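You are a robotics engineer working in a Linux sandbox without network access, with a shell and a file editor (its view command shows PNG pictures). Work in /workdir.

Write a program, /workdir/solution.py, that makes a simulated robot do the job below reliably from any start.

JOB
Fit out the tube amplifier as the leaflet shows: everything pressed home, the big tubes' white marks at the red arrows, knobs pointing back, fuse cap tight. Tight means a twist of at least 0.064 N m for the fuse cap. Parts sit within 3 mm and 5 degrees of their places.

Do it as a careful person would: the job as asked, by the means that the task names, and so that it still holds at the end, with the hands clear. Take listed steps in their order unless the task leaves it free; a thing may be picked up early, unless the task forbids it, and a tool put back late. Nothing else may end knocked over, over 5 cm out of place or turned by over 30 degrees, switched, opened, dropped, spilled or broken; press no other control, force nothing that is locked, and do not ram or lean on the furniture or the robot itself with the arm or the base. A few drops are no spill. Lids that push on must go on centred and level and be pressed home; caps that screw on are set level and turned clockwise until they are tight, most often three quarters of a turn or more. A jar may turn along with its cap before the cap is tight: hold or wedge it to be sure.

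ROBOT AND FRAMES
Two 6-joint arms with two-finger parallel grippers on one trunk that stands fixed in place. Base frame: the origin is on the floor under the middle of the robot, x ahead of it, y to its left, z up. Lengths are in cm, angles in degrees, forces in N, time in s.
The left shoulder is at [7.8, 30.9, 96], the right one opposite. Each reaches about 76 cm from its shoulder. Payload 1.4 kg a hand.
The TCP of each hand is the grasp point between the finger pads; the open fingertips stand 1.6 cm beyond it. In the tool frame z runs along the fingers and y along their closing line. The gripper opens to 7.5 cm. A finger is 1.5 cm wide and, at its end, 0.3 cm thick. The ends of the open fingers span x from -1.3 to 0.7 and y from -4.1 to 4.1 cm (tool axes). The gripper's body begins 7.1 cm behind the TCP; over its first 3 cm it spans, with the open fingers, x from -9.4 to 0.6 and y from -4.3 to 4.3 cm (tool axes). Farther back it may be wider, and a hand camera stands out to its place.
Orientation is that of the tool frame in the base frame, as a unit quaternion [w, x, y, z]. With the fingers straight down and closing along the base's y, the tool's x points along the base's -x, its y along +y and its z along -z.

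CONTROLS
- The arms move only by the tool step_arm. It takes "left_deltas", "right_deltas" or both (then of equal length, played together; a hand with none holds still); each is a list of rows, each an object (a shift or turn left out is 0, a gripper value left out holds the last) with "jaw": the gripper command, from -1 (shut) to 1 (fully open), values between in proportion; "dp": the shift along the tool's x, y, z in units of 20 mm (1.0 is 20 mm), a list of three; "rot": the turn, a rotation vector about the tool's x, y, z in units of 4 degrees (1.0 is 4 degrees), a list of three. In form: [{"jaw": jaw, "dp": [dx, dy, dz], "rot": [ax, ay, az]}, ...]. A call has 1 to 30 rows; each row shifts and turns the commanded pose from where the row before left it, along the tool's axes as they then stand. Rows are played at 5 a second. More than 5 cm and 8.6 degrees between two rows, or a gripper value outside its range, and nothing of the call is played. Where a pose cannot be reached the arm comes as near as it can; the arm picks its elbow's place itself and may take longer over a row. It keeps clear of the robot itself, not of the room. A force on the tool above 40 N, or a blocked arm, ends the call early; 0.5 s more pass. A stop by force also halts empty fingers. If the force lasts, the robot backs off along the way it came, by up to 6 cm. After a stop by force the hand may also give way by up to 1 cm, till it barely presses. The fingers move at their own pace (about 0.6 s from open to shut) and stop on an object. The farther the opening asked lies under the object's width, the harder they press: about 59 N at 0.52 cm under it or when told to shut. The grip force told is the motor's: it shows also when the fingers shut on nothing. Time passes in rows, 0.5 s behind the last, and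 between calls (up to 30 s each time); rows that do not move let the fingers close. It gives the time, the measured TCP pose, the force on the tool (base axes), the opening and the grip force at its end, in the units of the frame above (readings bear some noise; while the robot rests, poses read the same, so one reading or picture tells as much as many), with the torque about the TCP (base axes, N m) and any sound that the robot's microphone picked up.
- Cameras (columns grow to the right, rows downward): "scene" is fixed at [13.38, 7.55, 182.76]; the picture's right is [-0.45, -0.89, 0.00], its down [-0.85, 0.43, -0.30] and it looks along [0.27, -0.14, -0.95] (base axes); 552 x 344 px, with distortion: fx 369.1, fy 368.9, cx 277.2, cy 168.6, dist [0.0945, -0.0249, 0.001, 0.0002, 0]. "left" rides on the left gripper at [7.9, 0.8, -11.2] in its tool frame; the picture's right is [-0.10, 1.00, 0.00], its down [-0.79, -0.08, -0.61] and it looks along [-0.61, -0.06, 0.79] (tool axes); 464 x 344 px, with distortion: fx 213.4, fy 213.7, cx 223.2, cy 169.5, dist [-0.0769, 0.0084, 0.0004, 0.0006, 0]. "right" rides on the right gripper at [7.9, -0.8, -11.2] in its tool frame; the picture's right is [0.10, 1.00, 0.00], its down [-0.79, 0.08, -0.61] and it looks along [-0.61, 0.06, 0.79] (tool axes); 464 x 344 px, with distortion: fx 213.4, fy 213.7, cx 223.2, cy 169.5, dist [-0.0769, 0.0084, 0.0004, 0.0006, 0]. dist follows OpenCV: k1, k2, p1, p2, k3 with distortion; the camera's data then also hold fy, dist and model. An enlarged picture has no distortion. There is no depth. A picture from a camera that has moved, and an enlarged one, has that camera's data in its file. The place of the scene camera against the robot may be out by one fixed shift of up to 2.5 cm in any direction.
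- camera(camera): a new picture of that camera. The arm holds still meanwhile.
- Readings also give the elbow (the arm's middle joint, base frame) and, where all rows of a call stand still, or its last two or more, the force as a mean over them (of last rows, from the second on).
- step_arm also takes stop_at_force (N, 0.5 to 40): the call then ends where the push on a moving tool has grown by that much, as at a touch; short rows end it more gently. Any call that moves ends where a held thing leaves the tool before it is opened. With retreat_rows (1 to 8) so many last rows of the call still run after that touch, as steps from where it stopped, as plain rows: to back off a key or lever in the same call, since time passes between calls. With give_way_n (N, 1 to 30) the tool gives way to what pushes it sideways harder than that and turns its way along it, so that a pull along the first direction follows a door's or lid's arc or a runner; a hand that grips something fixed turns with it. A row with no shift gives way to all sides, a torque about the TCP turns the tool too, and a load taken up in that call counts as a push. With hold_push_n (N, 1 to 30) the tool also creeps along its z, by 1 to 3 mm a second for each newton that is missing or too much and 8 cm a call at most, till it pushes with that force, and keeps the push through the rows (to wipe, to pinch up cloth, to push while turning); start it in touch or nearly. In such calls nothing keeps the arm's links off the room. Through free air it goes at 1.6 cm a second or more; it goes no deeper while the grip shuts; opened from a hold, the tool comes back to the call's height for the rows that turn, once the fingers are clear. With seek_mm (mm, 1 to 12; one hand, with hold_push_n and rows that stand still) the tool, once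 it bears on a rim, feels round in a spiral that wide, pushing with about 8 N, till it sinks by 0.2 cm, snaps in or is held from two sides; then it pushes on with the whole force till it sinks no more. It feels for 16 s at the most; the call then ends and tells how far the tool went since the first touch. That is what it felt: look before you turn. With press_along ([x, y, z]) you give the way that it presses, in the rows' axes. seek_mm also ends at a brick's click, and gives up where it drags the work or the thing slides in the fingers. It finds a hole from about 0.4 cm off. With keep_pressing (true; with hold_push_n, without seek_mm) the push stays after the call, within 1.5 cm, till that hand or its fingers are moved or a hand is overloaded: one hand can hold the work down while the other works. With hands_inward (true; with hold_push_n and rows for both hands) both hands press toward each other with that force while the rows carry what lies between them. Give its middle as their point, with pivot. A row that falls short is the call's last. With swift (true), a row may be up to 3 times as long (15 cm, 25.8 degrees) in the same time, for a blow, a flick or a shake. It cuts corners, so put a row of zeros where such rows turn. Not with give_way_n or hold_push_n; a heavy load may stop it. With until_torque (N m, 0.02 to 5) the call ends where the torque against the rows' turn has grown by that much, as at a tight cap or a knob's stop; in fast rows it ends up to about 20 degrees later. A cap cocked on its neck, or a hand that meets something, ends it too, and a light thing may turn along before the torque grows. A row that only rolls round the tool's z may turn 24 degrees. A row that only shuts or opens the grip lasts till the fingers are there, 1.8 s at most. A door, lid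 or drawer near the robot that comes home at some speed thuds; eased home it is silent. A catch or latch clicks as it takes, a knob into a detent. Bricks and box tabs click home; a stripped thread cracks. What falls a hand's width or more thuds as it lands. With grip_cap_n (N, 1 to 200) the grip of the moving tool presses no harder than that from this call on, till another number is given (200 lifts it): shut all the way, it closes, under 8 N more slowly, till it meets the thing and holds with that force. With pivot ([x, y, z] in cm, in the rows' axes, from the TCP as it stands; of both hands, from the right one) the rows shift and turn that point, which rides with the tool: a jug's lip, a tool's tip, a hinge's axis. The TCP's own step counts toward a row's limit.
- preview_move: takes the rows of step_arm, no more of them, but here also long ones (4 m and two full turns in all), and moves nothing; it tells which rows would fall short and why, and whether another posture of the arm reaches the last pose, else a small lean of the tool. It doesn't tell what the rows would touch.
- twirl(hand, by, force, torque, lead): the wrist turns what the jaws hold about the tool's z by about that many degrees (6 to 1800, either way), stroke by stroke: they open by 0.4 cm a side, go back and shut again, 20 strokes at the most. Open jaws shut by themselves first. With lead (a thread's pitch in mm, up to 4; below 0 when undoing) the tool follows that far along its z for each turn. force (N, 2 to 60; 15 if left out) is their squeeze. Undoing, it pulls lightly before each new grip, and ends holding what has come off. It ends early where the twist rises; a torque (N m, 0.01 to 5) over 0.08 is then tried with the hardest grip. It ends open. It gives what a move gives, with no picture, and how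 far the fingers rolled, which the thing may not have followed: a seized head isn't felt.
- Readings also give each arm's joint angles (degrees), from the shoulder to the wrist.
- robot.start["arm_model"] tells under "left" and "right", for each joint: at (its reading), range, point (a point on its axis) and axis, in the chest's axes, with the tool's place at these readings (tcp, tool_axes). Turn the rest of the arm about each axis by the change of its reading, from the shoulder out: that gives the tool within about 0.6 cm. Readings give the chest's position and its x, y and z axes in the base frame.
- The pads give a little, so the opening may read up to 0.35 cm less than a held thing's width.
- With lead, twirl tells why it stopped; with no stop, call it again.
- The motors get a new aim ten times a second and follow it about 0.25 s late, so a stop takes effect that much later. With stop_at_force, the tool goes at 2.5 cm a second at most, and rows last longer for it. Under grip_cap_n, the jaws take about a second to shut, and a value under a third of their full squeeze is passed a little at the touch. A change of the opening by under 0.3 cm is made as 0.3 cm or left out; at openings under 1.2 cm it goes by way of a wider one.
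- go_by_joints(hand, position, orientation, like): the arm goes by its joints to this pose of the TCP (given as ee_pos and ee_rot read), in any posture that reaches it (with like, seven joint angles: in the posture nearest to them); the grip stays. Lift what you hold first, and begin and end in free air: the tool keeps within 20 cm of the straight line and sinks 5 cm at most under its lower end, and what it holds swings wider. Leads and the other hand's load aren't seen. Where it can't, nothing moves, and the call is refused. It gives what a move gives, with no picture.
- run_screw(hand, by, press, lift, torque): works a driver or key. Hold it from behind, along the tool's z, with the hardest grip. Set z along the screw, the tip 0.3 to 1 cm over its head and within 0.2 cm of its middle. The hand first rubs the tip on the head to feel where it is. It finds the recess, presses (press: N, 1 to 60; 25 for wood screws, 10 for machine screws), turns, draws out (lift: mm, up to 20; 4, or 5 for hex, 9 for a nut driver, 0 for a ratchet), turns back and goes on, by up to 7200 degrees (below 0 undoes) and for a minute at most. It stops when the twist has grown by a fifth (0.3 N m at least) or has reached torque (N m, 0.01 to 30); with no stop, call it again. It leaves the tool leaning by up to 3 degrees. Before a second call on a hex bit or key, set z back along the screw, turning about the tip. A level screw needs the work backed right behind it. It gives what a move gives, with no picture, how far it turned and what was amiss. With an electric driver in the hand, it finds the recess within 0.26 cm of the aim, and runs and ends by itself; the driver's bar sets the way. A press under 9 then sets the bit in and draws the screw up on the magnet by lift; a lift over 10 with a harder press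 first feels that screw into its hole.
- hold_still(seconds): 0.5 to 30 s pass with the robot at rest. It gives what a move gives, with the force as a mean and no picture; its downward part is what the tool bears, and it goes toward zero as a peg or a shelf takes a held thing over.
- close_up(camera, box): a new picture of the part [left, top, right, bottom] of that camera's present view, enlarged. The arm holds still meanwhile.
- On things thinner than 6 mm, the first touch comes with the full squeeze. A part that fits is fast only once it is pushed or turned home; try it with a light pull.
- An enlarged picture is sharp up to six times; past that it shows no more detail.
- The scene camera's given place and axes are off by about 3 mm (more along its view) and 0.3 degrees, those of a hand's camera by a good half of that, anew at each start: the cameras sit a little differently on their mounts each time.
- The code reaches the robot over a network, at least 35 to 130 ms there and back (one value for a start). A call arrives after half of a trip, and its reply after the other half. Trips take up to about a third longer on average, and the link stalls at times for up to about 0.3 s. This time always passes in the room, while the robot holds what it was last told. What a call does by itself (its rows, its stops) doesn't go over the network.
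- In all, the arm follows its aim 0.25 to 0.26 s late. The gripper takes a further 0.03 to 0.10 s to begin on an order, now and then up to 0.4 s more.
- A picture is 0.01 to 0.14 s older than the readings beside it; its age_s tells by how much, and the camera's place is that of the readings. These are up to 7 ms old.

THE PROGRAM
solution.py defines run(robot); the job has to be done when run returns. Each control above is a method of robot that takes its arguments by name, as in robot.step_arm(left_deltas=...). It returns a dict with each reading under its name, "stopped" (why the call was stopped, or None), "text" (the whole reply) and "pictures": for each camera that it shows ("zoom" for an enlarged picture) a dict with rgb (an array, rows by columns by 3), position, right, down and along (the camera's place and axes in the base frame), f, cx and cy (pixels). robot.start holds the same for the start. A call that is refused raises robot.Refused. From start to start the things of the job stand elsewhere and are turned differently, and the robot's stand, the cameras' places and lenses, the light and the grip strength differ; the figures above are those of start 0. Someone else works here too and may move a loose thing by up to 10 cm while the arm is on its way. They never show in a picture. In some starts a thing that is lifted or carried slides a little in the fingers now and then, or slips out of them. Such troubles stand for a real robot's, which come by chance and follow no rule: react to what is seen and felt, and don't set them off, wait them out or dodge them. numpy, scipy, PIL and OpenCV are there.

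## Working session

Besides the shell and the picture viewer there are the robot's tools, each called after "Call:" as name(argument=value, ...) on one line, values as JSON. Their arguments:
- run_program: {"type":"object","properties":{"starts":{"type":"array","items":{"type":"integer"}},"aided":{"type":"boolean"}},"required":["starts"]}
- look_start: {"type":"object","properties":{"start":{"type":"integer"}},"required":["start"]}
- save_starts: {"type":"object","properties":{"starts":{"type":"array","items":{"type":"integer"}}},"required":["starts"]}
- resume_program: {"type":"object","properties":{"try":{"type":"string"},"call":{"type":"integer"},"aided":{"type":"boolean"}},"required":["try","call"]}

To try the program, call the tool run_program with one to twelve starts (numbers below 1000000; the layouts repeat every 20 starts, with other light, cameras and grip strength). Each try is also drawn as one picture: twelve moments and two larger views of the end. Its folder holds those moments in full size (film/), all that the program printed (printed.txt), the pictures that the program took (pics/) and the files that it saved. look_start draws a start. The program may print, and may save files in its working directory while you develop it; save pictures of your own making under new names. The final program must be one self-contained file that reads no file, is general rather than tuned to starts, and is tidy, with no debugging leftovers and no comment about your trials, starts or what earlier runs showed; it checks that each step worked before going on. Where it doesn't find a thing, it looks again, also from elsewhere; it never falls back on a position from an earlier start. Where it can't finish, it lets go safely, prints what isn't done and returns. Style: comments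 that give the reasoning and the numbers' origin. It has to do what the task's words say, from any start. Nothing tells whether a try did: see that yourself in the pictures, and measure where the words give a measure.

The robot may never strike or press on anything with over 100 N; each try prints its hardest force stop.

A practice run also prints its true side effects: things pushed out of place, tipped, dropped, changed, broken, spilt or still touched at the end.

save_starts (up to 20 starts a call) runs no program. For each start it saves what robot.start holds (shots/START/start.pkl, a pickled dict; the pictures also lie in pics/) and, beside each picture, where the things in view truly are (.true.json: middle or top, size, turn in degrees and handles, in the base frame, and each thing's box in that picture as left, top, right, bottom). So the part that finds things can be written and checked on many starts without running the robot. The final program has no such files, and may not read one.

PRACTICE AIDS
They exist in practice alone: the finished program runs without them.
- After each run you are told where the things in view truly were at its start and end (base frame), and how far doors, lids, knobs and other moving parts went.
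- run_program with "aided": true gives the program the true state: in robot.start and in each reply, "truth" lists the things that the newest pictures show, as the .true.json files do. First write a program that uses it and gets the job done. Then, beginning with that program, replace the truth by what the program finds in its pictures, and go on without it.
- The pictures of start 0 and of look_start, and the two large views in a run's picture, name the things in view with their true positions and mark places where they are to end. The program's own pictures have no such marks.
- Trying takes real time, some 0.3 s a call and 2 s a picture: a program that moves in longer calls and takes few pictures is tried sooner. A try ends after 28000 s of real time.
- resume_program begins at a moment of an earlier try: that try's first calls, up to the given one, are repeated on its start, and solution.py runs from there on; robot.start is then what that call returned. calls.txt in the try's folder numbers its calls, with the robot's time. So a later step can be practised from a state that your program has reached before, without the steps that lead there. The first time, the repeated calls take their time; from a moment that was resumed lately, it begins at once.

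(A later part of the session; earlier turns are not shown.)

```bash
cd /workdir && cat src/c_kit.py src/d_arm.py
```

```text
# ------------------------------------------------------------------ the kit
# The kit's own shape, measured by fitting it to many hand-camera views. Its frame has the origin in the middle
# of the chassis top, x toward the back (the transformers), y to the left, z up. Where the kit stands, and
# where its parts are, is found anew in the pictures.

MAT_Z = -5.06
MAT = (-16.1, 10.1, -34.1, 34.1)                       # x from, to, y from, to
CHASSIS = (-10.0, 10.0, -17.0, 17.0, MAT_Z, -0.06)     # the same, then z from, to; the print lies 0.06 above the top
TRANSFORMERS = [(4.4, 9.8, 6.7, 15.3, 0.0, 6.6), (4.4, 9.4, -3.5, 3.5, 0.0, 5.4)]
STANDS = {"output": (-15.0, -10.0, 20.0, 32.5, MAT_Z, -3.4), "rectifier": (-7.5, -2.5, 27.5, 32.5, MAT_Z, -3.4),
          "fuse": (-6.0, -3.0, 20.0, 23.0, MAT_Z, -3.76), "driver": (-0.3, 3.3, -33.8, -19.5, MAT_Z, -3.81)}
LEAFLET = (12.0, 30.0, -18.0, 18.0, MAT_Z, 8.0)        # its foot; higher up it leans away
RECTIFIER_SOCKET, OUTPUT_SOCKETS = (0.0, 13.0), [(0.0, 0.0), (0.0, 6.5)]
DRIVER_SOCKETS = [(6.0, -12.5), (0.0, -6.5), (0.0, -12.5)]
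FUSE_HOLDER = (-6.6, 13.0)
SHAFTS = [(-6.6, 4.5), (-6.6, -1.0), (-6.6, -6.5), (-6.6, -12.0)]
OCTAL_TOP, NOVAL_TOP, HOLDER_TOP, SHAFT_TOP = 1.5, 0.84, 2.13, 1.42
BOXES = [CHASSIS, *TRANSFORMERS, *STANDS.values()]
# Upright cylinders as x, y, radius, z from, to.
FIXED_POSTS = ([(*xy, 1.7, 0.0, OCTAL_TOP) for xy in [RECTIFIER_SOCKET] + OUTPUT_SOCKETS]
               + [(*xy, 1.1, 0.0, NOVAL_TOP) for xy in DRIVER_SOCKETS] + [(*FUSE_HOLDER, 0.85, 0.0, 1.3),
                                                                           (*FUSE_HOLDER, 0.55, 0.0, HOLDER_TOP)]
               + [(*xy, 0.35, 0.0, SHAFT_TOP) for xy in SHAFTS])


def within(points, box, margin):
    return ((points[..., :2] > np.array(box[0:4:2]) - margin) & (points[..., :2] < np.array(box[1:4:2]) + margin)).all(-1)


def outline(x0, x1, y0, y1, z, pitch, **style):
    """The sides of a level rectangle, anticlockwise from above: right, back, left, front."""
    corners = [(x0, y0, z), (x1, y0, z), (x1, y1, z), (x0, y1, z)]
    return [line(corners[i], corners[(i + 1) % 4], pitch, **style) for i in range(4)]


def kit_edges():
    """Every edge of the bare kit that shows well in any light."""
    pieces = [line((-4.1, -16, 0), (-4.1, 16, 0), look=DARK_LINE, width=0.1)]     # the printed red line
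    angle = np.radians(np.linspace(-135, 135, 11))                                # the scale round each shaft
    spokes = np.stack([np.cos(angle), np.sin(angle), 0 * angle], 1)
    pieces += [Edges(np.array([*xy, 0]) + 1.55 * spokes, spokes, DARK_LINE, 0.07, 1.5) for xy in SHAFTS]
    for x, y in [RECTIFIER_SOCKET] + OUTPUT_SOCKETS:
        arrow = [(x - 1.73, y, 0), (x - 2.63, y + 0.41, 0), (x - 2.63, y - 0.41, 0)]
        pieces += [line(arrow[i], arrow[(i + 1) % 3], 0.42, look=LIGHTER) for i in range(3)]
        pieces += [circle((x, y, OCTAL_TOP - 0.03), 0.992, 12), circle((x, y, OCTAL_TOP + 0.02), 1.718, 16, weight=0.5)]
    pieces += [circle((*xy, NOVAL_TOP), 0.625, 10, look=LIGHTER) for xy in DRIVER_SOCKETS]
    pieces += [circle((*FUSE_HOLDER, HOLDER_TOP), 0.28, 8, look=LIGHTER, weight=0.5),
               circle((*FUSE_HOLDER, 0.04), 0.86, 12, side=1, look=LIGHTER)]
    right, back, left, front = outline(*CHASSIS[:4], -0.095, 0.6, look=DARKER)
    back.look, back.weight = np.full(len(back), STEP), back.weight * 0.3          # against table or leaflet
    pieces += [right, back, left, front]
    pieces += outline(*MAT, MAT_Z, 0.8, look=LESS_BLUE)
    for stand in STANDS.values():
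        pieces += outline(*stand[:4], stand[5], 0.65)
    return joined(pieces)


KIT_EDGES = kit_edges()


def hidden(eye, points, posts):
    """Which points are out of sight from the eye, behind the kit's boxes or behind upright posts."""
    ray = points - eye
    ray = np.where(np.abs(ray) < 1e-9, 1e-9, ray)
    end = 1 - 0.25 / np.linalg.norm(ray, axis=1)       # a point is not hidden by the surface that it lies on
    covered = np.zeros(len(points), bool)
    for box in BOXES:
        a, b = (np.array(box[0::2]) + 0.05 - eye) / ray, (np.array(box[1::2]) - 0.05 - eye) / ray
        enter, leave = np.minimum(a, b).max(1), np.maximum(a, b).min(1)
        covered |= (enter < leave) & (enter < end) & (leave > 0)
    flat = (ray[:, :2] ** 2).sum(1)
    for x, y, radius, z0, z1 in posts:
        to = np.array([x, y]) - eye[:2]
        middle = ray[:, :2] @ to / flat
        half2 = middle ** 2 - (to @ to - radius ** 2) / flat
        half = np.sqrt(np.maximum(half2, 0))
        a, b = (z0 - eye[2]) / ray[:, 2], (z1 - 0.03 - eye[2]) / ray[:, 2]
        enter, leave = np.maximum(middle - half, np.minimum(a, b)), np.minimum(middle + half, np.maximum(a, b))
        covered |= (half2 > 0) & (enter < leave) & (enter < end) & (leave > 0)
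    return covered


def kit_model(camera, posts, covered=None):
    """The model for fit_edges whose six parameters move the camera (given in the kit's frame)."""
    def model(x, chosen):
        T = moved(camera, x)
        if chosen is None:
            eye, points = T[:3, 3], KIT_EDGES.points
            seen = apply(inverse(T), points)
            keep = (seen[:, 2] > 3) & (((eye - points) * KIT_EDGES.facing).sum(1) >= 0)
            keep &= ~hidden(eye, points, FIXED_POSTS + posts)
            chosen = KIT_EDGES[keep if covered is None else keep & ~covered(seen)]
        return chosen.placed(inverse(T)), chosen
    return model


def find_kit(shot):
    """The kit's pose in the base frame from a picture taken from above, with the share of edges that agree.

    The picture is laid flat at about table height, and a plan of the blue mat with the pale chassis on it is
    tried at every place and turn. Fitting the edges then gives the true height, from the kit's known size.
    """
    cell, height = 1.0, 77.0
    xs, ys = np.arange(0, 120, cell), np.arange(-75, 75, cell)
    grid = np.stack(np.broadcast_arrays(xs[:, None], ys[None, :], height), -1)
    pixels = shot.pixels(apply(inverse(shot.told), grid))
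    red, green, blue = np.moveaxis(shot.sample(pixels) + 8, -1, 0)
    inside = shot.holds(pixels, 0)
    mat = (np.clip((blue / red - 1.1) * 3, 0, 1) * inside).astype(np.float32)
    pale = (np.clip(np.minimum(blue, green) / 60 - 0.8, 0, 1) * (blue > 0.55 * red) * (1 - mat) * inside).astype(np.float32)
    span = np.arange(-42, 43) * cell
    plan = np.stack(np.broadcast_arrays(span[:, None], span[None, :], 0.0), -1)

    best = []
    for yaw in range(-180, 180, 4):
        local = plan @ turn_z(yaw)
        top = within(local, CHASSIS, 0)
        want_mat = np.where(within(local, MAT, 0), 1.0 - 2 * top, -1.0 * within(local, MAT, 4))
        score = cv2.filter2D(mat, -1, np.float32(want_mat), borderType=cv2.BORDER_CONSTANT)
        score += 0.5 * cv2.filter2D(pale, -1, np.float32(top), borderType=cv2.BORDER_CONSTANT)
        i, j = np.unravel_index(score.argmax(), score.shape)
        best.append((score[i, j], yaw, xs[i], ys[j]))
    _, yaw, x, y = max(best)
    guess = pose(turn_z(yaw), (x, y, height - MAT_Z - 1.5))

    def model(x, chosen):
        camera = inverse(moved(guess, x)) @ shot.told
        return kit_model(camera, [])(np.zeros(6), chosen)

    sight = unit(guess[:3, 3] - shot.told[:3, 3])
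    covariance = np.diag(np.array([1.5, 1.5, 1.0, 0.005, 0.005, 0.04]) ** 2)
    covariance[:3, :3] += 4.0 ** 2 * np.outer(sight, sight)       # the height was a guess
    fit = locate_edges([shot], model, np.zeros(6), covariance, 30)
    found = moved(guess, fit.x)
    return pose(turn([0, 0, turn_vector(found[:3, :3])[2]]), found[:3, 3]), fit.share


# ------------------------------------------------------------------ the arm

FULL_OPENING = 7.5
# One finger in the tool frame, as x, thickness outward from its inner face, z (measured in side views).
FINGER = np.array([(0.7, 0, 1.6), (-0.4, 0, 1.6), (0.7, 0.35, 1.6), (-0.4, 0.35, 1.6), (0.7, 0, -6.0), (0.7, 3.2, -6.0),
                   (-6.5, 0, -3.8), (-6.5, 2.6, -3.8), (-9.3, 0, -6.0), (-9.3, 3.2, -6.0)])
# Per joint, from the shoulder out: how far friction leaves it behind its command (measured on slow moves).
FRICTION = np.radians([0.2, 0.8, 0.3, 0.15, 0.25, 0.2])
SHAKE = np.radians([0.3, 0.9, 0.45, 0.45, 0.45, 0.4])            # a swing of one row that just stirs each joint
STIFFNESS = np.array([80.0, 80.0, 80.0, 10.0, 10.0, 10.0])       # N m a radian, from torque against lag in a push


def hand_rotation(yaw, tilt):
    """Closing line level; yaw (degrees) is where the hand faces, tilt how far the fingers rise toward there."""
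    return turn_z(yaw) @ turn([0, -np.radians(tilt), 0]) @ np.diag([-1.0, 1.0, -1.0])


class Chain:
    """The arm's six joints, from robot.start["arm_model"]."""

    def __init__(self, model, chest):
        self.joints = [i for i, (low, high) in enumerate(model["range"]) if high > low]
        self.rest = np.radians(model["at"])[self.joints]
        self.limits = np.radians(model["range"])[self.joints]
        self.points = apply(chest, model["point"])[self.joints]
        self.axes = unit(np.array(model["axis"])[self.joints] @ chest[:3, :3].T)
        self.tool = chest @ pose(Rotation.from_matrix(np.array(model["tool_axes"]).T).as_matrix(), model["tcp"])

    def walk(self, q):
        """The tool's pose, and each joint's point and axis."""
        T, points, axes = np.eye(4), np.empty((6, 3)), np.empty((6, 3))
        for i in range(6):
            points[i], axes[i] = apply(T, self.points[i]), T[:3, :3] @ self.axes[i]
            R = turn(self.axes[i] * (q[i] - self.rest[i]))
            T = T @ pose(R, self.points[i] - R @ self.points[i])
        return T @ self.tool, points, axes

    def pose(self, q):
        return self.walk(q)[0]

    def jacobian(self, q):
        T, points, axes = self.walk(q)
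        return np.vstack([np.cross(axes, T[:3, 3] - points).T, axes.T])

    def solve(self, T, q):
        """Joint angles near q that reach T, or None."""
        scale = np.array([1, 1, 1, 20, 20, 20.0])
        for _ in range(40):
            miss = gap(T, self.pose(q)) * scale
            if np.linalg.norm(miss) < 1e-3:
                return q
            J = self.jacobian(q) * scale[:, None]
            step = np.linalg.solve(J.T @ J + 0.05 * np.eye(6), J.T @ miss)
            q = np.clip(q + step * min(1, 0.35 / np.abs(step).max()), *self.limits.T)
        return None

    def room(self, q):
        """Degrees left to the nearest joint limit."""
        return np.degrees(np.minimum(q - self.limits[:, 0], self.limits[:, 1] - q).min())

    def leverage(self, q):
        """Gravity's lever on each joint, about 1 for a level forearm; the masses are rough guesses."""
        T, points, axes = self.walk(q)
        hand = 0.6 * points[5] + 0.4 * T[:3, 3]
        masses = np.array([hand, 0.25 * points[2] + 0.35 * points[3] + 0.4 * hand, 0.45 * points[3] + 0.55 * hand] + [hand] * 3)
        return (axes * np.cross(masses - points, -UP)).sum(1) / 30


class Calibration:
    """A Kalman filter from the motors' angles to where hand and camera truly are against the kit.

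    The links stand off their motors by a fixed angle, a sag under gravity and the gears' play; what these do
    not explain is slack, which is forgotten as the joint travels. Every look at the kit updates all of it.
    """
    OFFSET, SAG, PLAY, SLACK, KIT, MOUNT = (slice(6 * i, 6 * i + 6) for i in range(6))
    SLACK_SIZE = np.radians([0.15, 0.12, 0.12, 0.12, 0.1, 0.1])

    def __init__(self, chain, kit, mount):
        self.chain, self.kit, self.mount = chain, kit, mount
        self.x = np.zeros(36)
        self.x[self.SAG] = np.radians([0, 0.4, 0.8, 0.8, 0, 0])
        self.x[self.PLAY] = np.radians([0.15, 0, 0, 0, 0.08, 0.07])
        self.P = np.diag(np.r_[np.radians([1.0, 2.2, 2.2, 2.2, 1.5, 1.5]), np.radians([0.01, 0.8, 1.0, 1.0, 1.0, 0.1]),
                               np.radians([0.07, 0.05, 0.07, 0.04, 0.04, 0.03]), self.SLACK_SIZE,
                               1.2, 1.2, 0.6, np.radians([0.03, 0.03, 0.3]), 0.15, 0.15, 0.15, np.radians([0.2] * 3)] ** 2)

    def play(self):
        return self.x[self.PLAY]

    def links(self, q, way, x):
        return q + x[self.OFFSET] + x[self.SAG] * self.chain.leverage(q) - x[self.PLAY] * way + x[self.SLACK]

    def tool(self, q, way, x=None):
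        x = self.x if x is None else x
        return inverse(moved(self.kit, x[self.KIT])) @ self.chain.pose(self.links(q, way, x))

    def camera_mount(self, x=None):
        return moved(self.mount, (self.x if x is None else x)[self.MOUNT])

    def camera(self, q, way, x=None):
        return self.tool(q, way, x) @ self.camera_mount(x)

    def motors(self, tool, way, q):
        """Motor angles near q that put the tool at this pose in the kit's frame, or None."""
        links = self.chain.solve(moved(self.kit, self.x[self.KIT]) @ tool, q)
        if links is None:
            return None
        q = links
        for _ in range(3):
            q = q + links - self.links(q, way, self.x)
        return q

    def travelled(self, angles):
        keep = np.ones(36)
        keep[self.SLACK] = np.exp(-np.abs(angles) / 0.25 - 0.05)
        self.x *= keep
        self.P *= np.outer(keep, keep)
        self.P[self.SLACK, self.SLACK] += np.diag((1 - keep[self.SLACK] ** 2) * self.SLACK_SIZE ** 2)

    def expect(self, q, way):
        """The camera's expected pose, how it depends on the state, and its covariance."""
        camera = self.camera(q, way)
        H = np.stack([gap(self.camera(q, way, self.x + 1e-5 * e), camera) / 1e-5 for e in np.eye(36)], 1)
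        return camera, H, H @ self.P @ H.T

    def learn(self, H, step, information):
        """Takes in a fit that had this filter's covariance as its prior."""
        S = H @ self.P @ H.T
        gain = self.P @ H.T @ np.linalg.inv(S)
        self.x += gain @ step
        self.P -= gain @ (S - np.linalg.inv(information)) @ gain.T
        self.P = (self.P + self.P.T) / 2


class Arm:
    """One arm with its camera. Poses are the true ones, in the kit's frame, unless they are called commands."""

    def __init__(self, robot, side, kit):
        self.robot, self.side = robot, side
        start = robot.start
        chest = pose(np.array(start["chest axes"], float).T, start["chest position"])
        self.chain = Chain(start["arm_model"][side], chest)
        self.q, self.way, self.calibration = self.chain.rest, np.zeros(6), None
        self.random = np.random.default_rng(0)
        self.read(start)
        self.command = self.reading
        self.sag = np.zeros(6)          # how far the joints would stay behind their commands without friction
        view = Shot(start["pictures"][side])
        self.lens, self.size = (view.f, view.centre), view.size
        self.calibration = Calibration(self.chain, kit, inverse(self.reading) @ view.told)

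    def read(self, reply):
        self.reply = reply
        w, x, y, z = reply[self.side + "_ee_rot"]
        self.reading = pose(Rotation.from_quat([x, y, z, w]).as_matrix(), reply[self.side + "_ee_pos"])
        self.opening = reply[self.side + "_gripper_width"]
        self.force = np.array(reply[self.side + "_wrist_force"])
        self.moment = np.array(reply[self.side + "_moment"])
        # Angles (to 0.045 degrees) and pose (to 0.02 cm and 0.07 degrees) are rounded apart, so both count.
        told = np.radians(reply[self.side + "_joint angles"])[self.chain.joints]
        scale = np.radians(0.045) / np.r_[[0.02] * 3, np.radians([0.07] * 3)]
        J = self.chain.jacobian(told) * scale[:, None]
        q = told + np.linalg.solve(J.T @ J + np.eye(6), J.T @ (gap(self.reading, self.chain.pose(told)) * scale))
        self.way = np.clip(self.way + (q - self.q) / np.radians(0.15), -1, 1)
        if self.calibration:
            self.calibration.travelled(q - self.q)
        self.q = q

    def tool(self):
        return self.calibration.tool(self.q, self.way)

    def camera(self):
        return self.calibration.camera(self.q, self.way)

    def motors(self, tool, way=None):
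        return self.calibration.motors(tool, self.way if way is None else way, self.q)

    # -- moving

    def send(self, commands, opening=None, **options):
        """Plays commanded poses, a row to each; gives why the robot stopped early, or None."""
        poses, last = [], self.command
        for T in commands:
            step = gap(T, last)
            count = int(max(np.linalg.norm(step[:3]) / 4.9, np.degrees(np.linalg.norm(step[3:])) / 8.5)) + 1
            poses += [moved(last, step * (i + 1) / count) for i in range(count)]
            last = T
        for first in range(0, len(poses), 30):
            rows, last = [], self.command
            for T in poses[first:first + 30]:
                step = inverse(last) @ T
                rows.append({"dp": (step[:3, 3] / 2).tolist(), "rot": (np.degrees(turn_vector(step[:3, :3])) / 4).tolist()})
                last = T
            if opening is not None:
                rows[0]["jaw"] = float(np.clip(2 * opening / FULL_OPENING - 1, -1, 1))
            self.read(self.robot.step_arm(**{self.side + "_deltas": rows}, **options))
            self.command = last
            fell_short = any("out of reach" in key for key in self.reply)
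            if self.reply["stopped"] or fell_short or "hold_push_n" in options:
                self.command = self.reading         # the robot has given up the command
            if self.reply["stopped"] or fell_short:
                return self.reply["stopped"] or "out of reach"
        return None

    def commanded_angles(self):
        q = self.chain.solve(self.command, self.q)
        return self.q if q is None else q

    def ramp(self, q0, q1, pace):
        """Commands along the joints' straight way, easing in and out; pace is the mean cm to a row."""
        marks = [self.chain.pose(q0 + (q1 - q0) * t) for t in np.linspace(0, 1, 7)]
        steps = np.array([gap(a, b) for a, b in zip(marks, marks[1:])])
        length, angle = np.linalg.norm(steps[:, :3], axis=1).max() * 6, np.linalg.norm(steps[:, 3:], axis=1).max() * 6
        count = int(np.ceil(max(length / pace, np.degrees(angle) / 5.3, 1)))      # peak 1.57 times the mean, under 8.6
        return [self.chain.pose(q0 + (q1 - q0) * (1 - np.cos(np.pi * i / count)) / 2) for i in range(1, count + 1)]

    def lead(self, way):
        """How far the command has to run ahead of joints that turn these ways."""
        return self.sag + way * FRICTION

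    def learn_sag(self, way, gain):
        self.sag += gain * np.clip(self.commanded_angles() - self.q - self.lead(way), -0.03, 0.03)

    def travel(self, tools, pace=3.0, opening=None):
        """A free move by the joints' straight way from pose to pose; good to about half a centimetre."""
        commands, command, q = [], self.commanded_angles(), self.q
        for tool in tools:
            before, q = q, self.calibration.motors(tool, self.way, q)
            way = np.clip((q - before) / np.radians(0.5), -1, 1)
            commands += self.ramp(command, q + self.lead(way), pace)
            command = q + self.lead(way)
        stopped = self.send(commands + commands[-1:], opening)
        if not stopped:
            self.learn_sag(way, 0.4)
        return stopped

    def glide(self, tool, pace=1.0, opening=None):
        """Like travel, but along a straight line, with the friction made up for from the first row on."""
        start, commands, q = self.tool(), [], self.q
        step = gap(tool, start)
        count = int(max(np.linalg.norm(step[:3]) / pace, np.degrees(np.linalg.norm(step[3:])) / 5)) + 2
        way = np.zeros(6)
        for i in range(1, count + 1):
            before, q = q, self.calibration.motors(moved(start, step * (1 - np.cos(np.pi * i / count)) / 2), self.way, q)
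            way = np.clip(way + (q - before) / np.radians(0.15), -1, 1)
            command = self.commanded_angles() - self.q if i == 1 else command
            command = command + np.abs(way) * (self.lead(np.sign(way)) - command)
            commands.append(self.chain.pose(q + command + self.calibration.play() * np.abs(way) * (np.sign(way) - self.way)))
        return self.send(commands + commands[-1:], opening)

    def miss(self, tool, point):
        """The step from where the tool is to a pose, taken at one of the tool's points."""
        now = self.tool()
        return np.r_[apply(tool, point) - apply(now, point), gap(tool, now)[3:]]

    def shake(self, aims, strengths):
        """Commands that swing about these joint angles, one way and the other in turn."""
        signs = self.random.choice([-1, 1], 6)
        return [self.chain.pose(aim + self.sag + signs * SHAKE * strength * (-1) ** i)
                for i, (aim, strength) in enumerate(zip(aims, strengths))]

    def settle(self, tool, gain=0.6, rows=12):
        """Comes to rest at a pose nearby, to about 0.6 mm: a dying shake works the joints free of their friction."""
        q = self.motors(tool, np.zeros(6))
        stopped = self.send(self.shake([q] * (rows + 1), np.r_[np.linspace(1.9, 0.5, rows), 0]))
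        self.way = np.zeros(6)
        if not stopped:
            self.learn_sag(self.way, gain)
        return stopped

    def strain(self, force, point):
        """What to add to the joints' commands for the tool to push with a force (kit's axes) at one of its points.

        The joints are springs of unlike strength, so a plain shift of the command would also push sideways.
        """
        force = self.calibration.kit[:3, :3] @ force
        lever = self.reading[:3, :3] @ point
        return self.chain.jacobian(self.q).T @ np.r_[force / 100, np.cross(lever, force) / 100] / STIFFNESS

    # -- looking

    def covered(self, seen):
        """Which points, in the camera's frame, lie behind the gripper in the picture."""
        xy = seen[:, :2] / np.maximum(seen[:, 2:], 0.5)
        covered = xy[:, 1] > 0.3                      # the gripper's body
        for side in (-1, 1):
            corners = apply(inverse(self.calibration.camera_mount()), (FINGER + [0, self.opening / 2, 0]) * [1, side, 1])
            hull = cv2.convexHull(np.float32(corners[:, :2] / corners[:, 2:]), clockwise=False)[:, 0]
            along = unit(np.roll(hull, -1, 0) - hull)
            offset = xy[:, None] - hull
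            covered |= (along[:, 0] * offset[..., 1] - along[:, 1] * offset[..., 0] > -0.02).all(1)
        return covered

    def picture(self, box=None):
        if box is None:
            return Shot(self.robot.camera(camera=self.side)["pictures"][self.side])
        return Shot(self.robot.close_up(camera=self.side, box=[int(round(v)) for v in box])["pictures"]["zoom"])

    def close_up(self, points, least=78):
        """An enlarged picture that holds these points; 78 px of the view is the sixfold limit of sharpness."""
        seen = apply(inverse(self.camera()), points)
        pixels = seen[:, :2] / np.maximum(seen[:, 2:], 1) * self.lens[0] + self.lens[1]
        low, high = pixels.min(0), pixels.max(0)
        half = self.size * min(1, max(((high - low + 8) / self.size).max(), least / self.size[0])) / 2
        middle = np.clip((low + high) / 2, half, self.size - half)
        return self.picture([*(middle - half), *(middle + half)])

    def locate(self, shots, posts):
        """Finds the camera against the kit in these pictures, and learns from it. False if the kit wasn't found."""
        camera, H, covariance = self.calibration.expect(self.q, self.way)
        model = kit_model(camera, posts, self.covered)
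        precision, zero = np.linalg.inv(covariance), np.zeros(6)
        unsure = np.sqrt(covariance.diagonal()[3:].max()) > np.radians(0.7)
        fit = None
        if not unsure:
            rough = fit_edges(shots[:1], model, zero, zero, precision, (6, 4))
            fit = fit_edges(shots, model, rough.x, zero, precision, (5, 3))
        if unsure or fit.share < 0.7:
            wide = locate_edges(shots, model, zero, covariance * (1 if unsure else 9), 45)
            wide = fit_edges(shots, model, wide.x, zero, precision, (3,))
            fit = wide if unsure or wide.share > fit.share else fit
        self.fit = fit
        if fit.share < 0.5 or fit.hits < 60:
            return False
        self.calibration.learn(H, fit.x, fit.information)
        return True
```

```bash
cd /workdir && cat src/e_parts.py src/f_plan.py
```

```text
# ------------------------------------------------------------------ the parts
# Every part is round. Its frame has the origin at its foot, z up its axis and x toward its white mark.

class Kind:
    """One kind of part, measured in enlarged pictures.

    rims: radius, height, radius of the core that hides the rim's far side, weight.
    walls: radius, height from, to, weight.  mark: the white mark's corners, anticlockwise as seen.
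    lift: how high its stand holds its foot over the mat.
    """

    def __init__(self, name, length, radius, rims, walls, mark=None, lift=0.0):
        self.name, self.length, self.radius, self.rims, self.walls, self.lift = name, length, radius, rims, walls, lift
        self.mark = None if mark is None else np.array(mark, float)


def big_tube(name, length):
    return Kind(name, length, 1.65,
                rims=[(1.634, 1.41, 9, 2), (1.65, 3.33, 9, 1), (1.49, 3.585, 9, 0.5), (0.795, 4.215, 9, 1), (1.275, 4.185, 0.9, 1),
                      (1.275, length - 1.775, 9, 1)],
                walls=[(1.63, 1.6, 3.2, 2), (0.803, 4.4, length - 3.2, 0.7)],
                mark=[(1.625, -0.33, 1.6), (1.625, 0.33, 1.6), (1.625, 0.33, 3.25), (1.625, -0.33, 3.25)], lift=0.18)


OUTPUT, RECTIFIER = big_tube("output tube", 10.2), big_tube("rectifier tube", 8.0)
DRIVER = Kind("driver tube", 5.4, 1.0, rims=[(0.535, 1.54, 9, 1), (0.86, 1.5, 0.62, 1), (0.855, 4.26, 9, 1)],
              walls=[(0.547, 1.7, 3.6, 1)], lift=0.5)
SHIELD = Kind("shield", 6.0, 1.29, rims=[(1.286, 6.0, 0, 1), (0.581, 6.0, 0, 1), (1.282, 0.0, 9, 0.7)], walls=[(1.284, 0.3, 5.8, 0.3)])
FUSE = Kind("fuse", 3.2, 0.32, rims=[(0.316, 3.17, 0, 1), (0.315, 2.57, 9, 1), (0.315, 0.63, 9, 1), (0.315, 0.02, 9, 1)],
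            walls=[(0.317, 0.05, 0.6, 1), (0.29, 0.75, 2.5, 1), (0.317, 2.65, 3.1, 1)])
CAP = Kind("fuse cap", 2.4, 1.05, rims=[(1.021, 0.0, 9, 1), (0.933, 2.4, 0, 0.7)], walls=[(1.023, 0.1, 2.2, 1)])
KNOB = Kind("knob", 2.0, 1.25, rims=[(1.24, 0.0, 9, 2), (1.246, 0.31, 1.1, 1), (0.925, 2.02, 0, 0.5)],
            walls=[(1.243, 0.03, 0.28, 2), (1.031, 0.5, 1.8, 0.5)],
            mark=[(0.12, -0.136, 2.04), (0.95, -0.136, 2.04), (0.95, 0.136, 2.04), (0.12, 0.136, 2.04)])


def part_edges(kind, eye, pitch=0.2, marked=False):
    """The edges that a part shows to an eye (given in the part's frame)."""
    distance = max(np.hypot(*eye[:2]), 2.0)
    pieces = []
    for radius, z, core, weight in kind.rims:
        rim = circle((0, 0, z), radius, int(max(2 * np.pi * radius / pitch, 10)), weight=weight)
        core = 9 if eye[2] < z + 1 else core
        pieces.append(rim[(rim.points[:, 0] > radius ** 2 / distance) | (np.abs(rim.points[:, 1]) > core)])
    for radius, low, high, weight in kind.walls:
        x = radius ** 2 / distance
        pieces += [line((x, y, low), (x, y, high), pitch, weight=weight) for y in np.sqrt(radius ** 2 - x * x) * np.array([-1, 1])]
    edges = joined(pieces).placed(pose(turn([0, 0, np.arctan2(eye[1], eye[0])])))
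    if marked and kind.mark is not None and mark_faces(kind, eye):
        sides = [line(a, b, 0.1, look=DARKER, weight=2) for a, b in zip(kind.mark, np.roll(kind.mark, -1, 0))]
        edges = joined([edges] + [side for side in sides if len(side) > 7])
    return edges


def mark_faces(kind, eye):
    normal = unit(np.cross(kind.mark[1] - kind.mark[0], kind.mark[2] - kind.mark[1]))
    return normal @ unit(eye - kind.mark.mean(0)) > (0.06 if normal[2] > 0.5 else 0.3)


def part_model(kind, part, camera, posts, covered, marked):
    """The model for fit_edges whose six parameters move the part (given, like the camera, in the kit's frame)."""
    def model(x, chosen):
        T = moved(part, x)
        if chosen is None:
            chosen = part_edges(kind, apply(inverse(T), camera[:3, 3]), marked=marked)
            points = apply(T, chosen.points)
            chosen = chosen[~hidden(camera[:3, 3], points, posts) & ~covered(apply(inverse(camera), points))]
        return chosen.placed(inverse(camera) @ T), chosen
    return model


def support(xy):
    """The height of what a part would stand on at these places: the mat, or the table 0.9 cm below it."""
    return np.where(within(xy, MAT, 0), MAT_Z + 0.1, MAT_Z - 0.8)


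def part_scores(shot, camera, covered, kinds, places):
    """For each kind and place (x, y), from 0 to 1: how well the picture shows such a part standing there."""
    smooth = cv2.GaussianBlur(shot.rgb, (0, 0), max(1.0, shot.f[0] / 330))
    smooth /= 25 + cv2.blur(smooth.mean(2), (7, 7))[..., None]
    gx, gy = (cv2.Sobel(smooth, -1, *order) * max(1.0, shot.f[0] / 330) / 8 for order in ((1, 0), (0, 1)))
    tensor = np.dstack([(a * b).mean(2) for a, b in ((gx, gx), (gx, gy), (gy, gy))])
    eye, scores = camera[:3, 3], []
    toward = unit(np.c_[eye[:2] - places, np.zeros(len(places))])
    axes = np.stack([toward, np.cross(UP, toward), np.broadcast_to(UP, toward.shape)], 1) @ camera[:3, :3]
    for kind in kinds:
        feet = np.c_[places, support(places) + kind.lift]
        edges = part_edges(kind, np.array([np.linalg.norm(eye[:2] - places.mean(0)) + 2, 0, eye[2] - MAT_Z]), 0.45)
        edges = edges[edges.points[:, 2] > (1.3 if kind is FUSE else -1)]       # the fuse's foot is in its block
        seen = np.float32(apply(inverse(camera), feet)[:, None] + edges.points @ axes)
        at = np.float32(shot.pixels(seen))
        tx, ty = np.moveaxis(unit(shot.pixels(seen + 0.02 * np.float32(edges.along @ axes)) - at), 2, 0)
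        xx, xy, yy = np.moveaxis(cv2.remap(tensor, at, None, cv2.INTER_LINEAR), 2, 0)
        across = np.sqrt(np.maximum(xx * ty * ty - 2 * xy * tx * ty + yy * tx * tx, 0))
        along = np.sqrt(np.maximum(xx + yy - across ** 2, 0))
        weight = edges.weight * (shot.holds(at) & ~covered(seen.reshape(-1, 3)).reshape(at.shape[:2]))
        fit = np.clip((across - 1.5 * along) / 0.025, 0, 1)
        scores.append((fit * weight).sum(1) / np.maximum(weight.sum(1), 0.8 * edges.weight.sum()))
    return np.array(scores)


def find_mark(kind, shot, part, camera):
    """The turn (degrees) that brings a part's mark to where the picture shows white, or None."""
    share = np.linspace(0.2, 0.8, 3)
    patch = np.array([kind.mark[0] + a * (kind.mark[1] - kind.mark[0]) + b * (kind.mark[3] - kind.mark[0]) for a in share for b in share])
    turns, white = np.arange(-180, 180, 3), []
    for degrees in turns:
        T = inverse(camera) @ part @ pose(turn_z(degrees))
        pixels = shot.pixels(apply(T, patch))
        in_view = mark_faces(kind, inverse(T)[:3, 3]) and shot.holds(pixels).all()
        white.append(np.sort(shot.sample(pixels).min(1))[2:].mean() if in_view else np.nan)
    white = np.array(white)
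    if np.isnan(white).all() or np.nanmax(white) < 1.6 * np.nanmedian(white) + 12:
        return None
    best = turns[np.nanargmax(white)]
    near = (np.abs(wrap(turns - best)) < 25) & (white > (np.nanmax(white) + np.nanmedian(white)) / 2)
    return best + wrap(turns[near] - best).mean()


# ------------------------------------------------------------------ room for the hand

def hand_points(opening):
    """Points over the fingers, the gripper's body, the wrist and the camera, in the tool frame."""
    points = []
    for z in np.arange(1.6, -7.2, -0.55):
        back = np.interp(-z, [-1.6, 0, 2.8, 3.9, 4.6], [-0.4, -1.8, -4.6, -6.6, -9.3])
        thickness = np.interp(-z, [-1.6, 0, 3, 7.1], [0.35, 0.75, 1.8, 3.2])
        points += [(x, side * (opening / 2 + y), z) for x in np.linspace(back, 0.7, int(2 - back)) for y in (0, thickness)
                   for side in (-1, 1)]

    def block(x, y, z):
        grid = np.stack(np.meshgrid(*(np.linspace(a, b, int((b - a) / 1.1) + 2) for a, b in (x, y, z))), -1).reshape(-1, 3)
        return grid[((grid == grid.min(0)) | (grid == grid.max(0))).any(1)]

    return np.vstack([points, block((-9.4, 0.7), (-4.4, 4.4), (-10.1, -7.1)), block((-8.5, 0.0), (-3.6, 3.6), (-24, -10.1)),
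                      block((6.8, 10.0), (-2.4, 2.4), (-13.8, -10.6)), block((0.0, 7.0), (-1.5, 1.5), (-15.0, -12.5))])


def clearance(points, posts):
    """The least distance from these points (kit's frame) to the mat, the kit's boxes and the posts."""
    least = points[:, 2].min() - MAT_Z
    for box in BOXES + [LEAFLET]:
        out = np.maximum(np.array(box[0::2]) - points, points - np.array(box[1::2]))
        least = min(least, (np.linalg.norm(np.maximum(out, 0), axis=1) + np.minimum(out.max(1), 0)).min())
    for x, y, radius, z0, z1 in FIXED_POSTS + posts:
        out = np.stack([np.hypot(points[:, 0] - x, points[:, 1] - y) - radius, points[:, 2] - z1], 1)
        least = min(least, (np.linalg.norm(np.maximum(out, 0), axis=1) + np.minimum(out.max(1), 0)).min())
    return least


def lifted(T, height):
    return pose(T[:3, :3], T[:3, 3] + height * UP)


def ease(arm, tool):
    """How freely the arm stands at a pose: degrees to the nearest joint limit (stretched counts as one), or -1."""
    q = arm.calibration.motors(tool, np.zeros(6), arm.chain.rest)
    return -1.0 if q is None else arm.chain.room(q)


def route(arm, goal, posts, load=()):
    """Poses that take the hand, with the points of its load, up, across and down to goal; None if there are none."""
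    start = arm.tool()
    body = np.vstack([hand_points(arm.opening), np.reshape(load, (-1, 3))])
    ends = min(2.0, clearance(apply(start, body), posts), clearance(apply(goal, body), posts))

    def raised(T, height):
        """A pose over T; where the arm is too short for that, the fingers point farther forward."""
        for lean in (0, 7, 14, 21):
            via = lifted(T, max(0, height - T[2, 3])) @ pose(turn([0, -np.radians(lean), 0]))
            if ease(arm, via) > 12:
                return via
        return T

    def free(a, b):
        qa, qb = (arm.calibration.motors(T, np.zeros(6), arm.chain.rest) for T in (a, b))
        count = int(np.linalg.norm(a[:3, 3] - b[:3, 3]) / 1.5 + np.degrees(np.abs(qa - qb).max()) / 8) + 2
        return min(clearance(apply(arm.calibration.tool(qa + (qb - qa) * t, np.zeros(6)), body), posts)
                   for t in np.linspace(0, 1, count))

    heights = sorted(((a, b) for a in range(0, 25, 4) for b in range(0, 25, 4)), key=sum)
    tried, best = set(), (-np.inf, None)
    for a, b in heights:
        key = (max(a, start[2, 3]), max(b, goal[2, 3]))
        if key in tried:
            continue
        tried.add(key)
        over_start, over_goal = raised(start, a), raised(goal, b)
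        room = free(over_start, over_goal)
        if room > best[0] and min(free(start, over_start), free(over_goal, goal)) > ends - 0.4:
            best = room, [via for via, end in ((over_start, start), (over_goal, goal)) if via[2, 3] > end[2, 3]] + [goal]
            if room > 2.0:
                break
    return best[1] if best[0] > 0.8 else None
```

```bash
cd /workdir && cat exlib.py e6.py e7.py build.sh devlog.py mock.py
```

```text
KIT0=np.array([58,0,80.46])
def truth(robot,name,near):
    best=None
    for t in robot.last.get('truth',[]) if isinstance(robot.last.get('truth',[]),list) else []:
        if t['name']==name:
            d=np.linalg.norm(np.array(t['centre'])-KIT0-near)
            if best is None or d<best[0]: best=(d,t)
    return None if best is None else dict(c=np.array(best[1]['centre'])-KIT0,yaw=best[1]['yaw'],tilt=best[1]['tilt'])
def look(robot,a,tag,posts=(),zooms=(),name=None,quiet=0):
    pre=a.tool(); shots=[a.picture(),a.picture([116,40,348,212])]
    ok=a.locate(shots,list(posts))
    tr=truth(robot,name,a.tool()[:3,3]) if name else None
    for z in zooms: a.close_up(z)
    robot.note(tag=tag,camera=a.camera(),tool=a.tool(),truth=tr,opening=a.opening,side=a.side,ok=ok)
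    if not quiet or not ok: print(tag,ok,round(a.fit.share,2),a.fit.hits,'inn',deg(gap(a.tool(),pre)),a.tool()[:3,3],tr and list(tr.values()),a.reply['clock'])
    return tr
def ball(c,r): return np.array(c)+r*np.vstack([np.eye(3),-np.eye(3)])
def lifted(T,h): return pose(T[:3,:3],T[:3,3]+[0,0,h])
def grip(a,opening,**o): return a.send([a.command]*2,opening,**o)
def steer(a,T,point=(0,0,0),**k):
    n=a.robot.n; ok=a.steer(T,point,**k); print('  steer',ok,a.robot.n-n,np.array(a.miss(T,point)))
def press(robot,a,T,point,forces,tag=''):
    base=a.aim(T); q0=a.commanded_angles()
    for f in forces:
        aim=base+np.clip(a.strain(np.array([0,0,-f]),point),-0.15,0.15); c=a.commanded_angles()
        st=a.send([a.chain.pose(c+(aim-c)*t) for t in(0.33,0.66,1,1)])
        now=a.tool(); print('  press',f,st,'tip',apply(now,point)-apply(T,point),'rot',deg(gap(now,T))[3:],'F',a.force,a.reply.get('heard',''))
        if st: print(a.reply['text']); break
def relax(a):
    c=a.commanded_angles(); aim=a.q+a.sag
    a.send([a.chain.pose(c+(aim-c)*t) for t in(0.25,0.5,0.75,1,1)])
def plan(a,p0,p1,turnby,op0,op1,posts0,posts1,tilts=(30,35,40,45)):
    H0,H1=hand_points(op0),hand_points(op1); out=[]
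    for tilt in tilts:
        for yaw in range(-100,101,10):
            G=pose(hand_rotation(yaw,tilt),p0); P=pose(hand_rotation(yaw+turnby,tilt),p1)
            e=min(ease(a,lifted(P,3)),ease(a,P))
            if e<15: continue
            e=min(e,ease(a,G),ease(a,lifted(G,7)))
            if e<15: continue
            c=min(clearance(apply(G,H0),posts0),clearance(apply(P,H1),posts1))
            out.append((min(c,1.2)+min(e,50)/100-abs(tilt-35)/200,c,e,yaw,tilt))
    print('plan',np.array(max(out))); return max(out)[3:]
def press(robot,a,T,point,forces,tag=''):
    q=a.motors(T); base=q+a.lead(np.sign(q-a.q)*(abs(q-a.q)>0.003))
    for f in forces:
        aim=base+np.clip(a.strain(np.array([0,0,-f]),point),-0.15,0.15); c=a.commanded_angles()
        st=a.send([a.chain.pose(c+(aim-c)*t) for t in(0.33,0.66,1,1)])
        print('  press',f,st,'tip',deg(-a.miss(T,point)),'F',a.force,a.reply.get('heard',''))
        if st or 'heard' in a.reply: break
def relax(a):
    c=a.commanded_angles(); aim=a.q+a.lead(0)
    a.send([a.chain.pose(c+(aim-c)*t) for t in(0.25,0.5,0.75,1,1)])
def steer(a,T,point=(0,0,0),**k):
    n=a.robot.n; ok=a.steer(T,np.array(point,float),**k); print('  steer',ok,a.robot.n-n,deg(a.miss(T,point)))
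PARTS=dict(o1=('output tube',(-12.5,22.5),-4.86,10.2,1.65),o2=('output tube',(-12.5,30),-4.86,10.2,1.65),r=('rectifier tube',(-5,30),-4.86,8,1.65),
  f=('cartridge fuse',(-4.5,21.5),-5.06,3.2,.3),c=('fuse cap',(2,24),-5.06,2.4,1.05),
  **{'d%d'%i:('driver tube',(1.5,y),-4.56,5.4,1.0) for i,y in enumerate((-21.5,-26.7,-31.9))},
  **{'s%d'%i:('tube shield',(-6,y),-5.06,6,1.3) for i,y in enumerate((-21.1,-26.7,-32.3))},
  **{'k%d'%i:('pointer knob',(-14.3,y),-5.06,2,1.25) for i,y in enumerate((-12.8,-18.6,-24.4,-30.2))})
def others(key): return [(*p[1],p[4],p[2],p[2]+p[3]) for k,p in PARTS.items() if k!=key]

class Held: pass
def pick(robot,a,key,gz,turnby,to,seat,ahead=0,**kw):
    name,xy,foot,length,radius=PARTS[key]; width=2*radius; posts=others(key); own=[(*xy,radius,foot,foot+length)]; print('=====',key)
    y0,tilt=plan(a,(*xy,gz),(*to,seat+gz-foot),turnby,width+1.2,width+0.6,posts,posts,**kw)
    G=pose(hand_rotation(y0,tilt),np.array((*xy,gz))-turn_z(y0)[:,0]*ahead); mid=(*xy,foot+length/2)
    up=max(4,foot+length-gz+2.5) if length<7 else 7
    a.travel(route(a,lifted(G,up),posts+own),opening=width+1.2); look(robot,a,'above',posts+own,zooms=[ball(mid,length/2+.3),ball((*xy,foot+2),radius+.3)],name=name,quiet=1)
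    a.glide(G); look(robot,a,'at',posts+own,zooms=[ball(mid,length/2+.3)],name=name,quiet=1); print('at',deg(a.miss(G,np.zeros(3)))); a.settle(G,rows=8); print('at',deg(a.miss(G,np.zeros(3))))
    grip(a,0); tr=look(robot,a,'gripped',posts+own,name=name,quiet=1)
    h=Held(); h.key,h.name,h.length,h.radius,h.posts,h.to,h.up=key,name,length,radius,posts,to,up
    h.tip=apply(inverse(a.tool()),tr['c']-UP*length/2 if tr else (*xy,foot)); h.axis=a.tool()[:3,:3].T@UP
    a.glide(lifted(a.tool(),3),pace=0.6)
    R=turn_z(turnby)@hand_rotation(y0,tilt); h.R=turn(np.cross(R@h.axis,UP))@R
    h.load=[h.tip+h.axis*z+h.R.T@[radius*np.cos(t),radius*np.sin(t),0] for z in np.linspace(0,length,5) for t in np.arange(8)*np.pi/4]
    return h
def at(h,z,off=(0,0)): return pose(h.R,np.array([*h.to,z])+[*off,0]-h.R@h.tip)
def held(robot,a,h,tag,zoom=True):
    T=a.tool(); c=apply(T,h.tip)
    return look(robot,a,tag,h.posts+[(*c[:2],h.radius,c[2],c[2]+h.length)],zooms=[ball(apply(T,h.tip+h.axis*min(3,h.length/2)),min(3,h.length/2)+.3),ball(apply(T,h.tip+h.axis*.7),1.8)][:2*zoom],name=h.name,quiet=1)
def where(a,h): return apply(a.tool(),h.tip)-[*h.to,0]
def base_for(a,T):
    q=a.motors(T); return q+a.lead(np.sign(q-a.q)*(abs(q-a.q)>0.003))
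def push(a,base,h,forces):
    return a.send([a.chain.pose(base+np.clip(a.strain(np.array(f,float),h.tip),-.15,.15)) for f in forces])
def rub(a,base,h,down,r0,r1,n=30):
    t=np.arange(1,n+1); r=r0+(r1-r0)*t/n
    return push(a,base,h,np.stack([r*np.cos(t*.63),r*np.sin(t*.63),-down+0*r],1))
def trials(robot,a,h,top,offs,down=3):
    a.travel(route(a,at(h,top+2.5),h.posts,h.load)); tr=held(robot,a,h,'over')
    if tr: h.tip=apply(inverse(a.tool()),tr['c'])-h.axis*h.length/2
    for off in offs:
        a.glide(at(h,top+.5,off),pace=.5); held(robot,a,h,'hover'); n=robot.n; a.steer(at(h,top+.45,off),h.tip,spread=(.04,.3,.7)); n=robot.n-n; w0=where(a,h)
        a.glide(at(h,top-.1,off),pace=.3); w1=where(a,h); base=a.commanded_angles()
        push(a,base,h,[(0,0,-down/2),(0,0,-down),(0,0,-down)]); w2=where(a,h); tr=held(robot,a,h,'touch'); w3=where(a,h)
        print(np.array(off),n,w0,w1,w2,w3,tr and tr['c']-[*h.to,h.length/2])
        for i in range(5):
            if where(a,h)[2]<top-.3: break
            rub(a,base,h,down,i*.8,i*.8+.8); print('       rub',i,where(a,h),a.force)
        push(a,base,h,[(0,0,-down)]*2); tr=held(robot,a,h,'in'); print('       end',where(a,h),tr and tr['c']-[*h.to,h.length/2])
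        relax(a); a.glide(lifted(a.tool(),top+1.2-where(a,h)[2]),pace=.4)
def attempt(robot,a,h,top,kind):
    z=np.zeros(6); Q=lambda d:a.motors(at(h,top+d),z)
    if kind==1:
        T=at(h,top+.2); q=a.motors(T,z); J=a.chain.jacobian(q); v=J[:3,1]+np.cross(J[3:,1],T[:3,:3]@h.tip)
        q=a.motors(at(h,top+.2,v[:2]/v[2]*.2),z); e=np.eye(6)[1]*(-np.sign(v[2]))*(FRICTION[1]+.7/abs(v[2]))
        a.send(a.shake([q]*13+[q+e*t for t in(.5,.75,1)],np.r_[np.linspace(1.9,.5,12),0,0,0,0]))
    if kind==2:
        a.send(a.shake([Q(d) for d in np.linspace(.3,-.6,21)],np.r_[np.linspace(2,.9,20),0]))
    if kind==3:
        aims=[Q(d)+a.random.normal(0,1,6)*SHAKE*[.5,0,.4,.4,.5,.3] for d in np.r_[.2,.1,0,[-.25]*13]]+[Q(d) for d in(-.3,-.4,-.5,-.6,-.7)]
        a.send(a.shake(aims,np.r_[[2]*16,1.7,1.4,1.1,.8,0]))
    a.way=z
def run(robot):
    robot=Log(robot)
    try:
        kit,_=find_kit(Shot(robot.start['pictures']['scene']))
        a=Arm(robot,'right',kit); top=1.34
        a.travel([pose(hand_rotation(10,15),(-10,-15,18))]); look(robot,a,'first')
        h=pick(robot,a,'k1',-2.95,40,(-6.6,-6.5),0.1,ahead=.3)
        a.travel(route(a,at(h,top+2.5),h.posts,h.load)); tr=held(robot,a,h,'over')
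        if tr: h.tip=apply(inverse(a.tool()),tr['c'])-h.axis*h.length/2
        for i in range(8):
          for kind in (1,2,3):
            a.glide(at(h,top+.6),pace=.5); a.settle(at(h,top+.6)); w=where(a,h); tr=held(robot,a,h,'hover',0); w0=where(a,h)
            attempt(robot,a,h,top,kind); w1=where(a,h); tr=held(robot,a,h,'touch',0)
            print(kind,'IN ' if w1[2]<top-.25 else 'out',w,w0,w1,where(a,h),tr and tr['c']-[*h.to,h.length/2],a.force)
            if w1[2]<top-.25: a.glide(lifted(a.tool(),top+.7-where(a,h)[2]),pace=.4)
    finally: robot.save()
def run(robot):
    robot=Log(robot)
    try:
        kit,_=find_kit(Shot(robot.start['pictures']['scene'])); posts=others('')
        for side,s,keys in (('left',1,['o1','o2','r','f','c']),('right',-1,['d0','d1','d2','s0','s1','s2','k0','k1','k2','k3'])):
            a=Arm(robot,side,kit); home=a.tool()
            Z=lambda k:ball((*PARTS[k][1],PARTS[k][2]+PARTS[k][3]/2),PARTS[k][3]/2+.6)
            for p,yaw,tilt in (((-13,20*s,14),0,10),((-13,27*s,11),0,5),((-10,16*s,11),50*s,5),((-9,33*s,11),-55*s,5)):
                a.travel([pose(hand_rotation(yaw,tilt),p)]); look(robot,a,'view',posts,zooms=[Z(k) for k in keys])
                for b in ([0,0,232,172],[232,0,464,172]): a.picture(b)
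                robot.note(tag='tiles')
            for k,yaw,tilt in ((('o1',30,35),('r',-60,35),('f',-70,40),('c',-40,35)) if s>0 else (('d0',50,40),('s1',20,35),('k1',30,40),('k3',-20,40))):
                name,xy,foot,length,radius=PARTS[k]
                a.travel(route(a,pose(hand_rotation(yaw,tilt),(*xy,foot+length+2.8)),posts),opening=4); look(robot,a,'near',posts,zooms=[Z(k)]); robot.note(tag='key',key=k)
            a.travel(route(a,home,posts))
    finally: robot.save()
#!/bin/bash
# build.sh exp.py : src + dev logger + experiment
cd /workdir
cat src/[a-z]_*.py > solution.py
if [ -n "$1" ]; then cat devlog.py exlib.py "$@" >> solution.py; fi
python3 -m py_compile solution.py

import pickle
np.set_printoptions(linewidth=200,suppress=True,precision=2)
class Log:
    def __init__(s,robot):
        s.r=robot; s.start=robot.start; s.Refused=robot.Refused; s.log=[('start',{},s.strip(robot.start))]; s.n=0; s.last=robot.start
    def strip(s,r):
        o=dict(r); o['pictures']={k:dict(v) for k,v in r.get('pictures',{}).items()}
        for v in o['pictures'].values(): v['png']=cv2.imencode('.png',v.pop('rgb'))[1].tobytes()
        return o
    def __getattr__(s,n):
        def f(**k):
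            r=getattr(s.r,n)(**k); s.n+=1; s.last=r; s.log.append((n,k,s.strip(r))); return r
        return f
    def note(s,**k): s.log.append(('note',pickle.loads(pickle.dumps(k)),{}))
    def save(s): pickle.dump(s.log,open('log.pkl','wb'))
def deg(g): return np.r_[g[:3],np.degrees(g[3:])]
"""kinematic dry run of solution.py (blank pictures)"""
import pickle,sys,os,time,numpy as np
g={}; exec(compile(open('/workdir/solution.py').read(),'solution.py','exec'),g); globals().update(g)
os.makedirs('/tmp/mock',exist_ok=True); os.chdir('/tmp/mock')
class R:
    class Refused(Exception): pass
    def __init__(s):
        s.start=pickle.load(open('/workdir/shots/0/start.pkl','rb')); s.r={k:v for k,v in s.start.items() if k not in('pictures','arm_model')}; s.r['stopped']=None
        chest=pose(np.array(s.start["chest axes"],float).T,s.start["chest position"]); s.ch={k:Chain(s.start['arm_model'][k],chest) for k in('left','right')}
        s.q={k:c.rest for k,c in s.ch.items()}; s.C={k:c.pose(c.rest) for k,c in s.ch.items()}
    def step_arm(s,**k):
        for side in s.ch:
            if side+'_deltas' not in k: continue
            assert 1<=len(k[side+'_deltas'])<=30
            for r in k[side+'_deltas']:
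                assert np.linalg.norm(r['dp'])<=2.5 and np.linalg.norm(r['rot'])<=2.15
                s.C[side]=s.C[side]@pose(turn(np.radians(r['rot'])*4),np.array(r['dp'])*2); s.r['clock']+=.2
                q=s.ch[side].solve(s.C[side],s.q[side])
                if q is None: print('MOCK out of reach')
                else: s.q[side]=q
                if 'jaw' in r: s.r[side+'_gripper_width']=max(2.0,(r['jaw']+1)*3.75)
            T=s.ch[side].pose(s.q[side]); x,y,z,w=Rotation.from_matrix(T[:3,:3]).as_quat(); s.r[side+'_ee_rot']=[w,x,y,z]; s.r[side+'_ee_pos']=list(T[:3,3])
            a=np.zeros(7); a[s.ch[side].joints]=np.degrees(s.q[side]); s.r[side+'_joint angles']=list(a)
        s.r['clock']+=.5
        return dict(s.r,pictures={})
    def camera(s,camera): return dict(pictures={camera:dict(s.start['pictures'][camera],rgb=s.start['pictures'][camera]['rgb']*(camera=='scene'))})
    def close_up(s,camera,box): return dict(pictures={'zoom':s.camera(camera)['pictures'][camera]})
    def __getattr__(s,n): return lambda **k: dict(s.r,pictures={})
t=time.time(); run(R()); print('mock time',time.time()-t)
```

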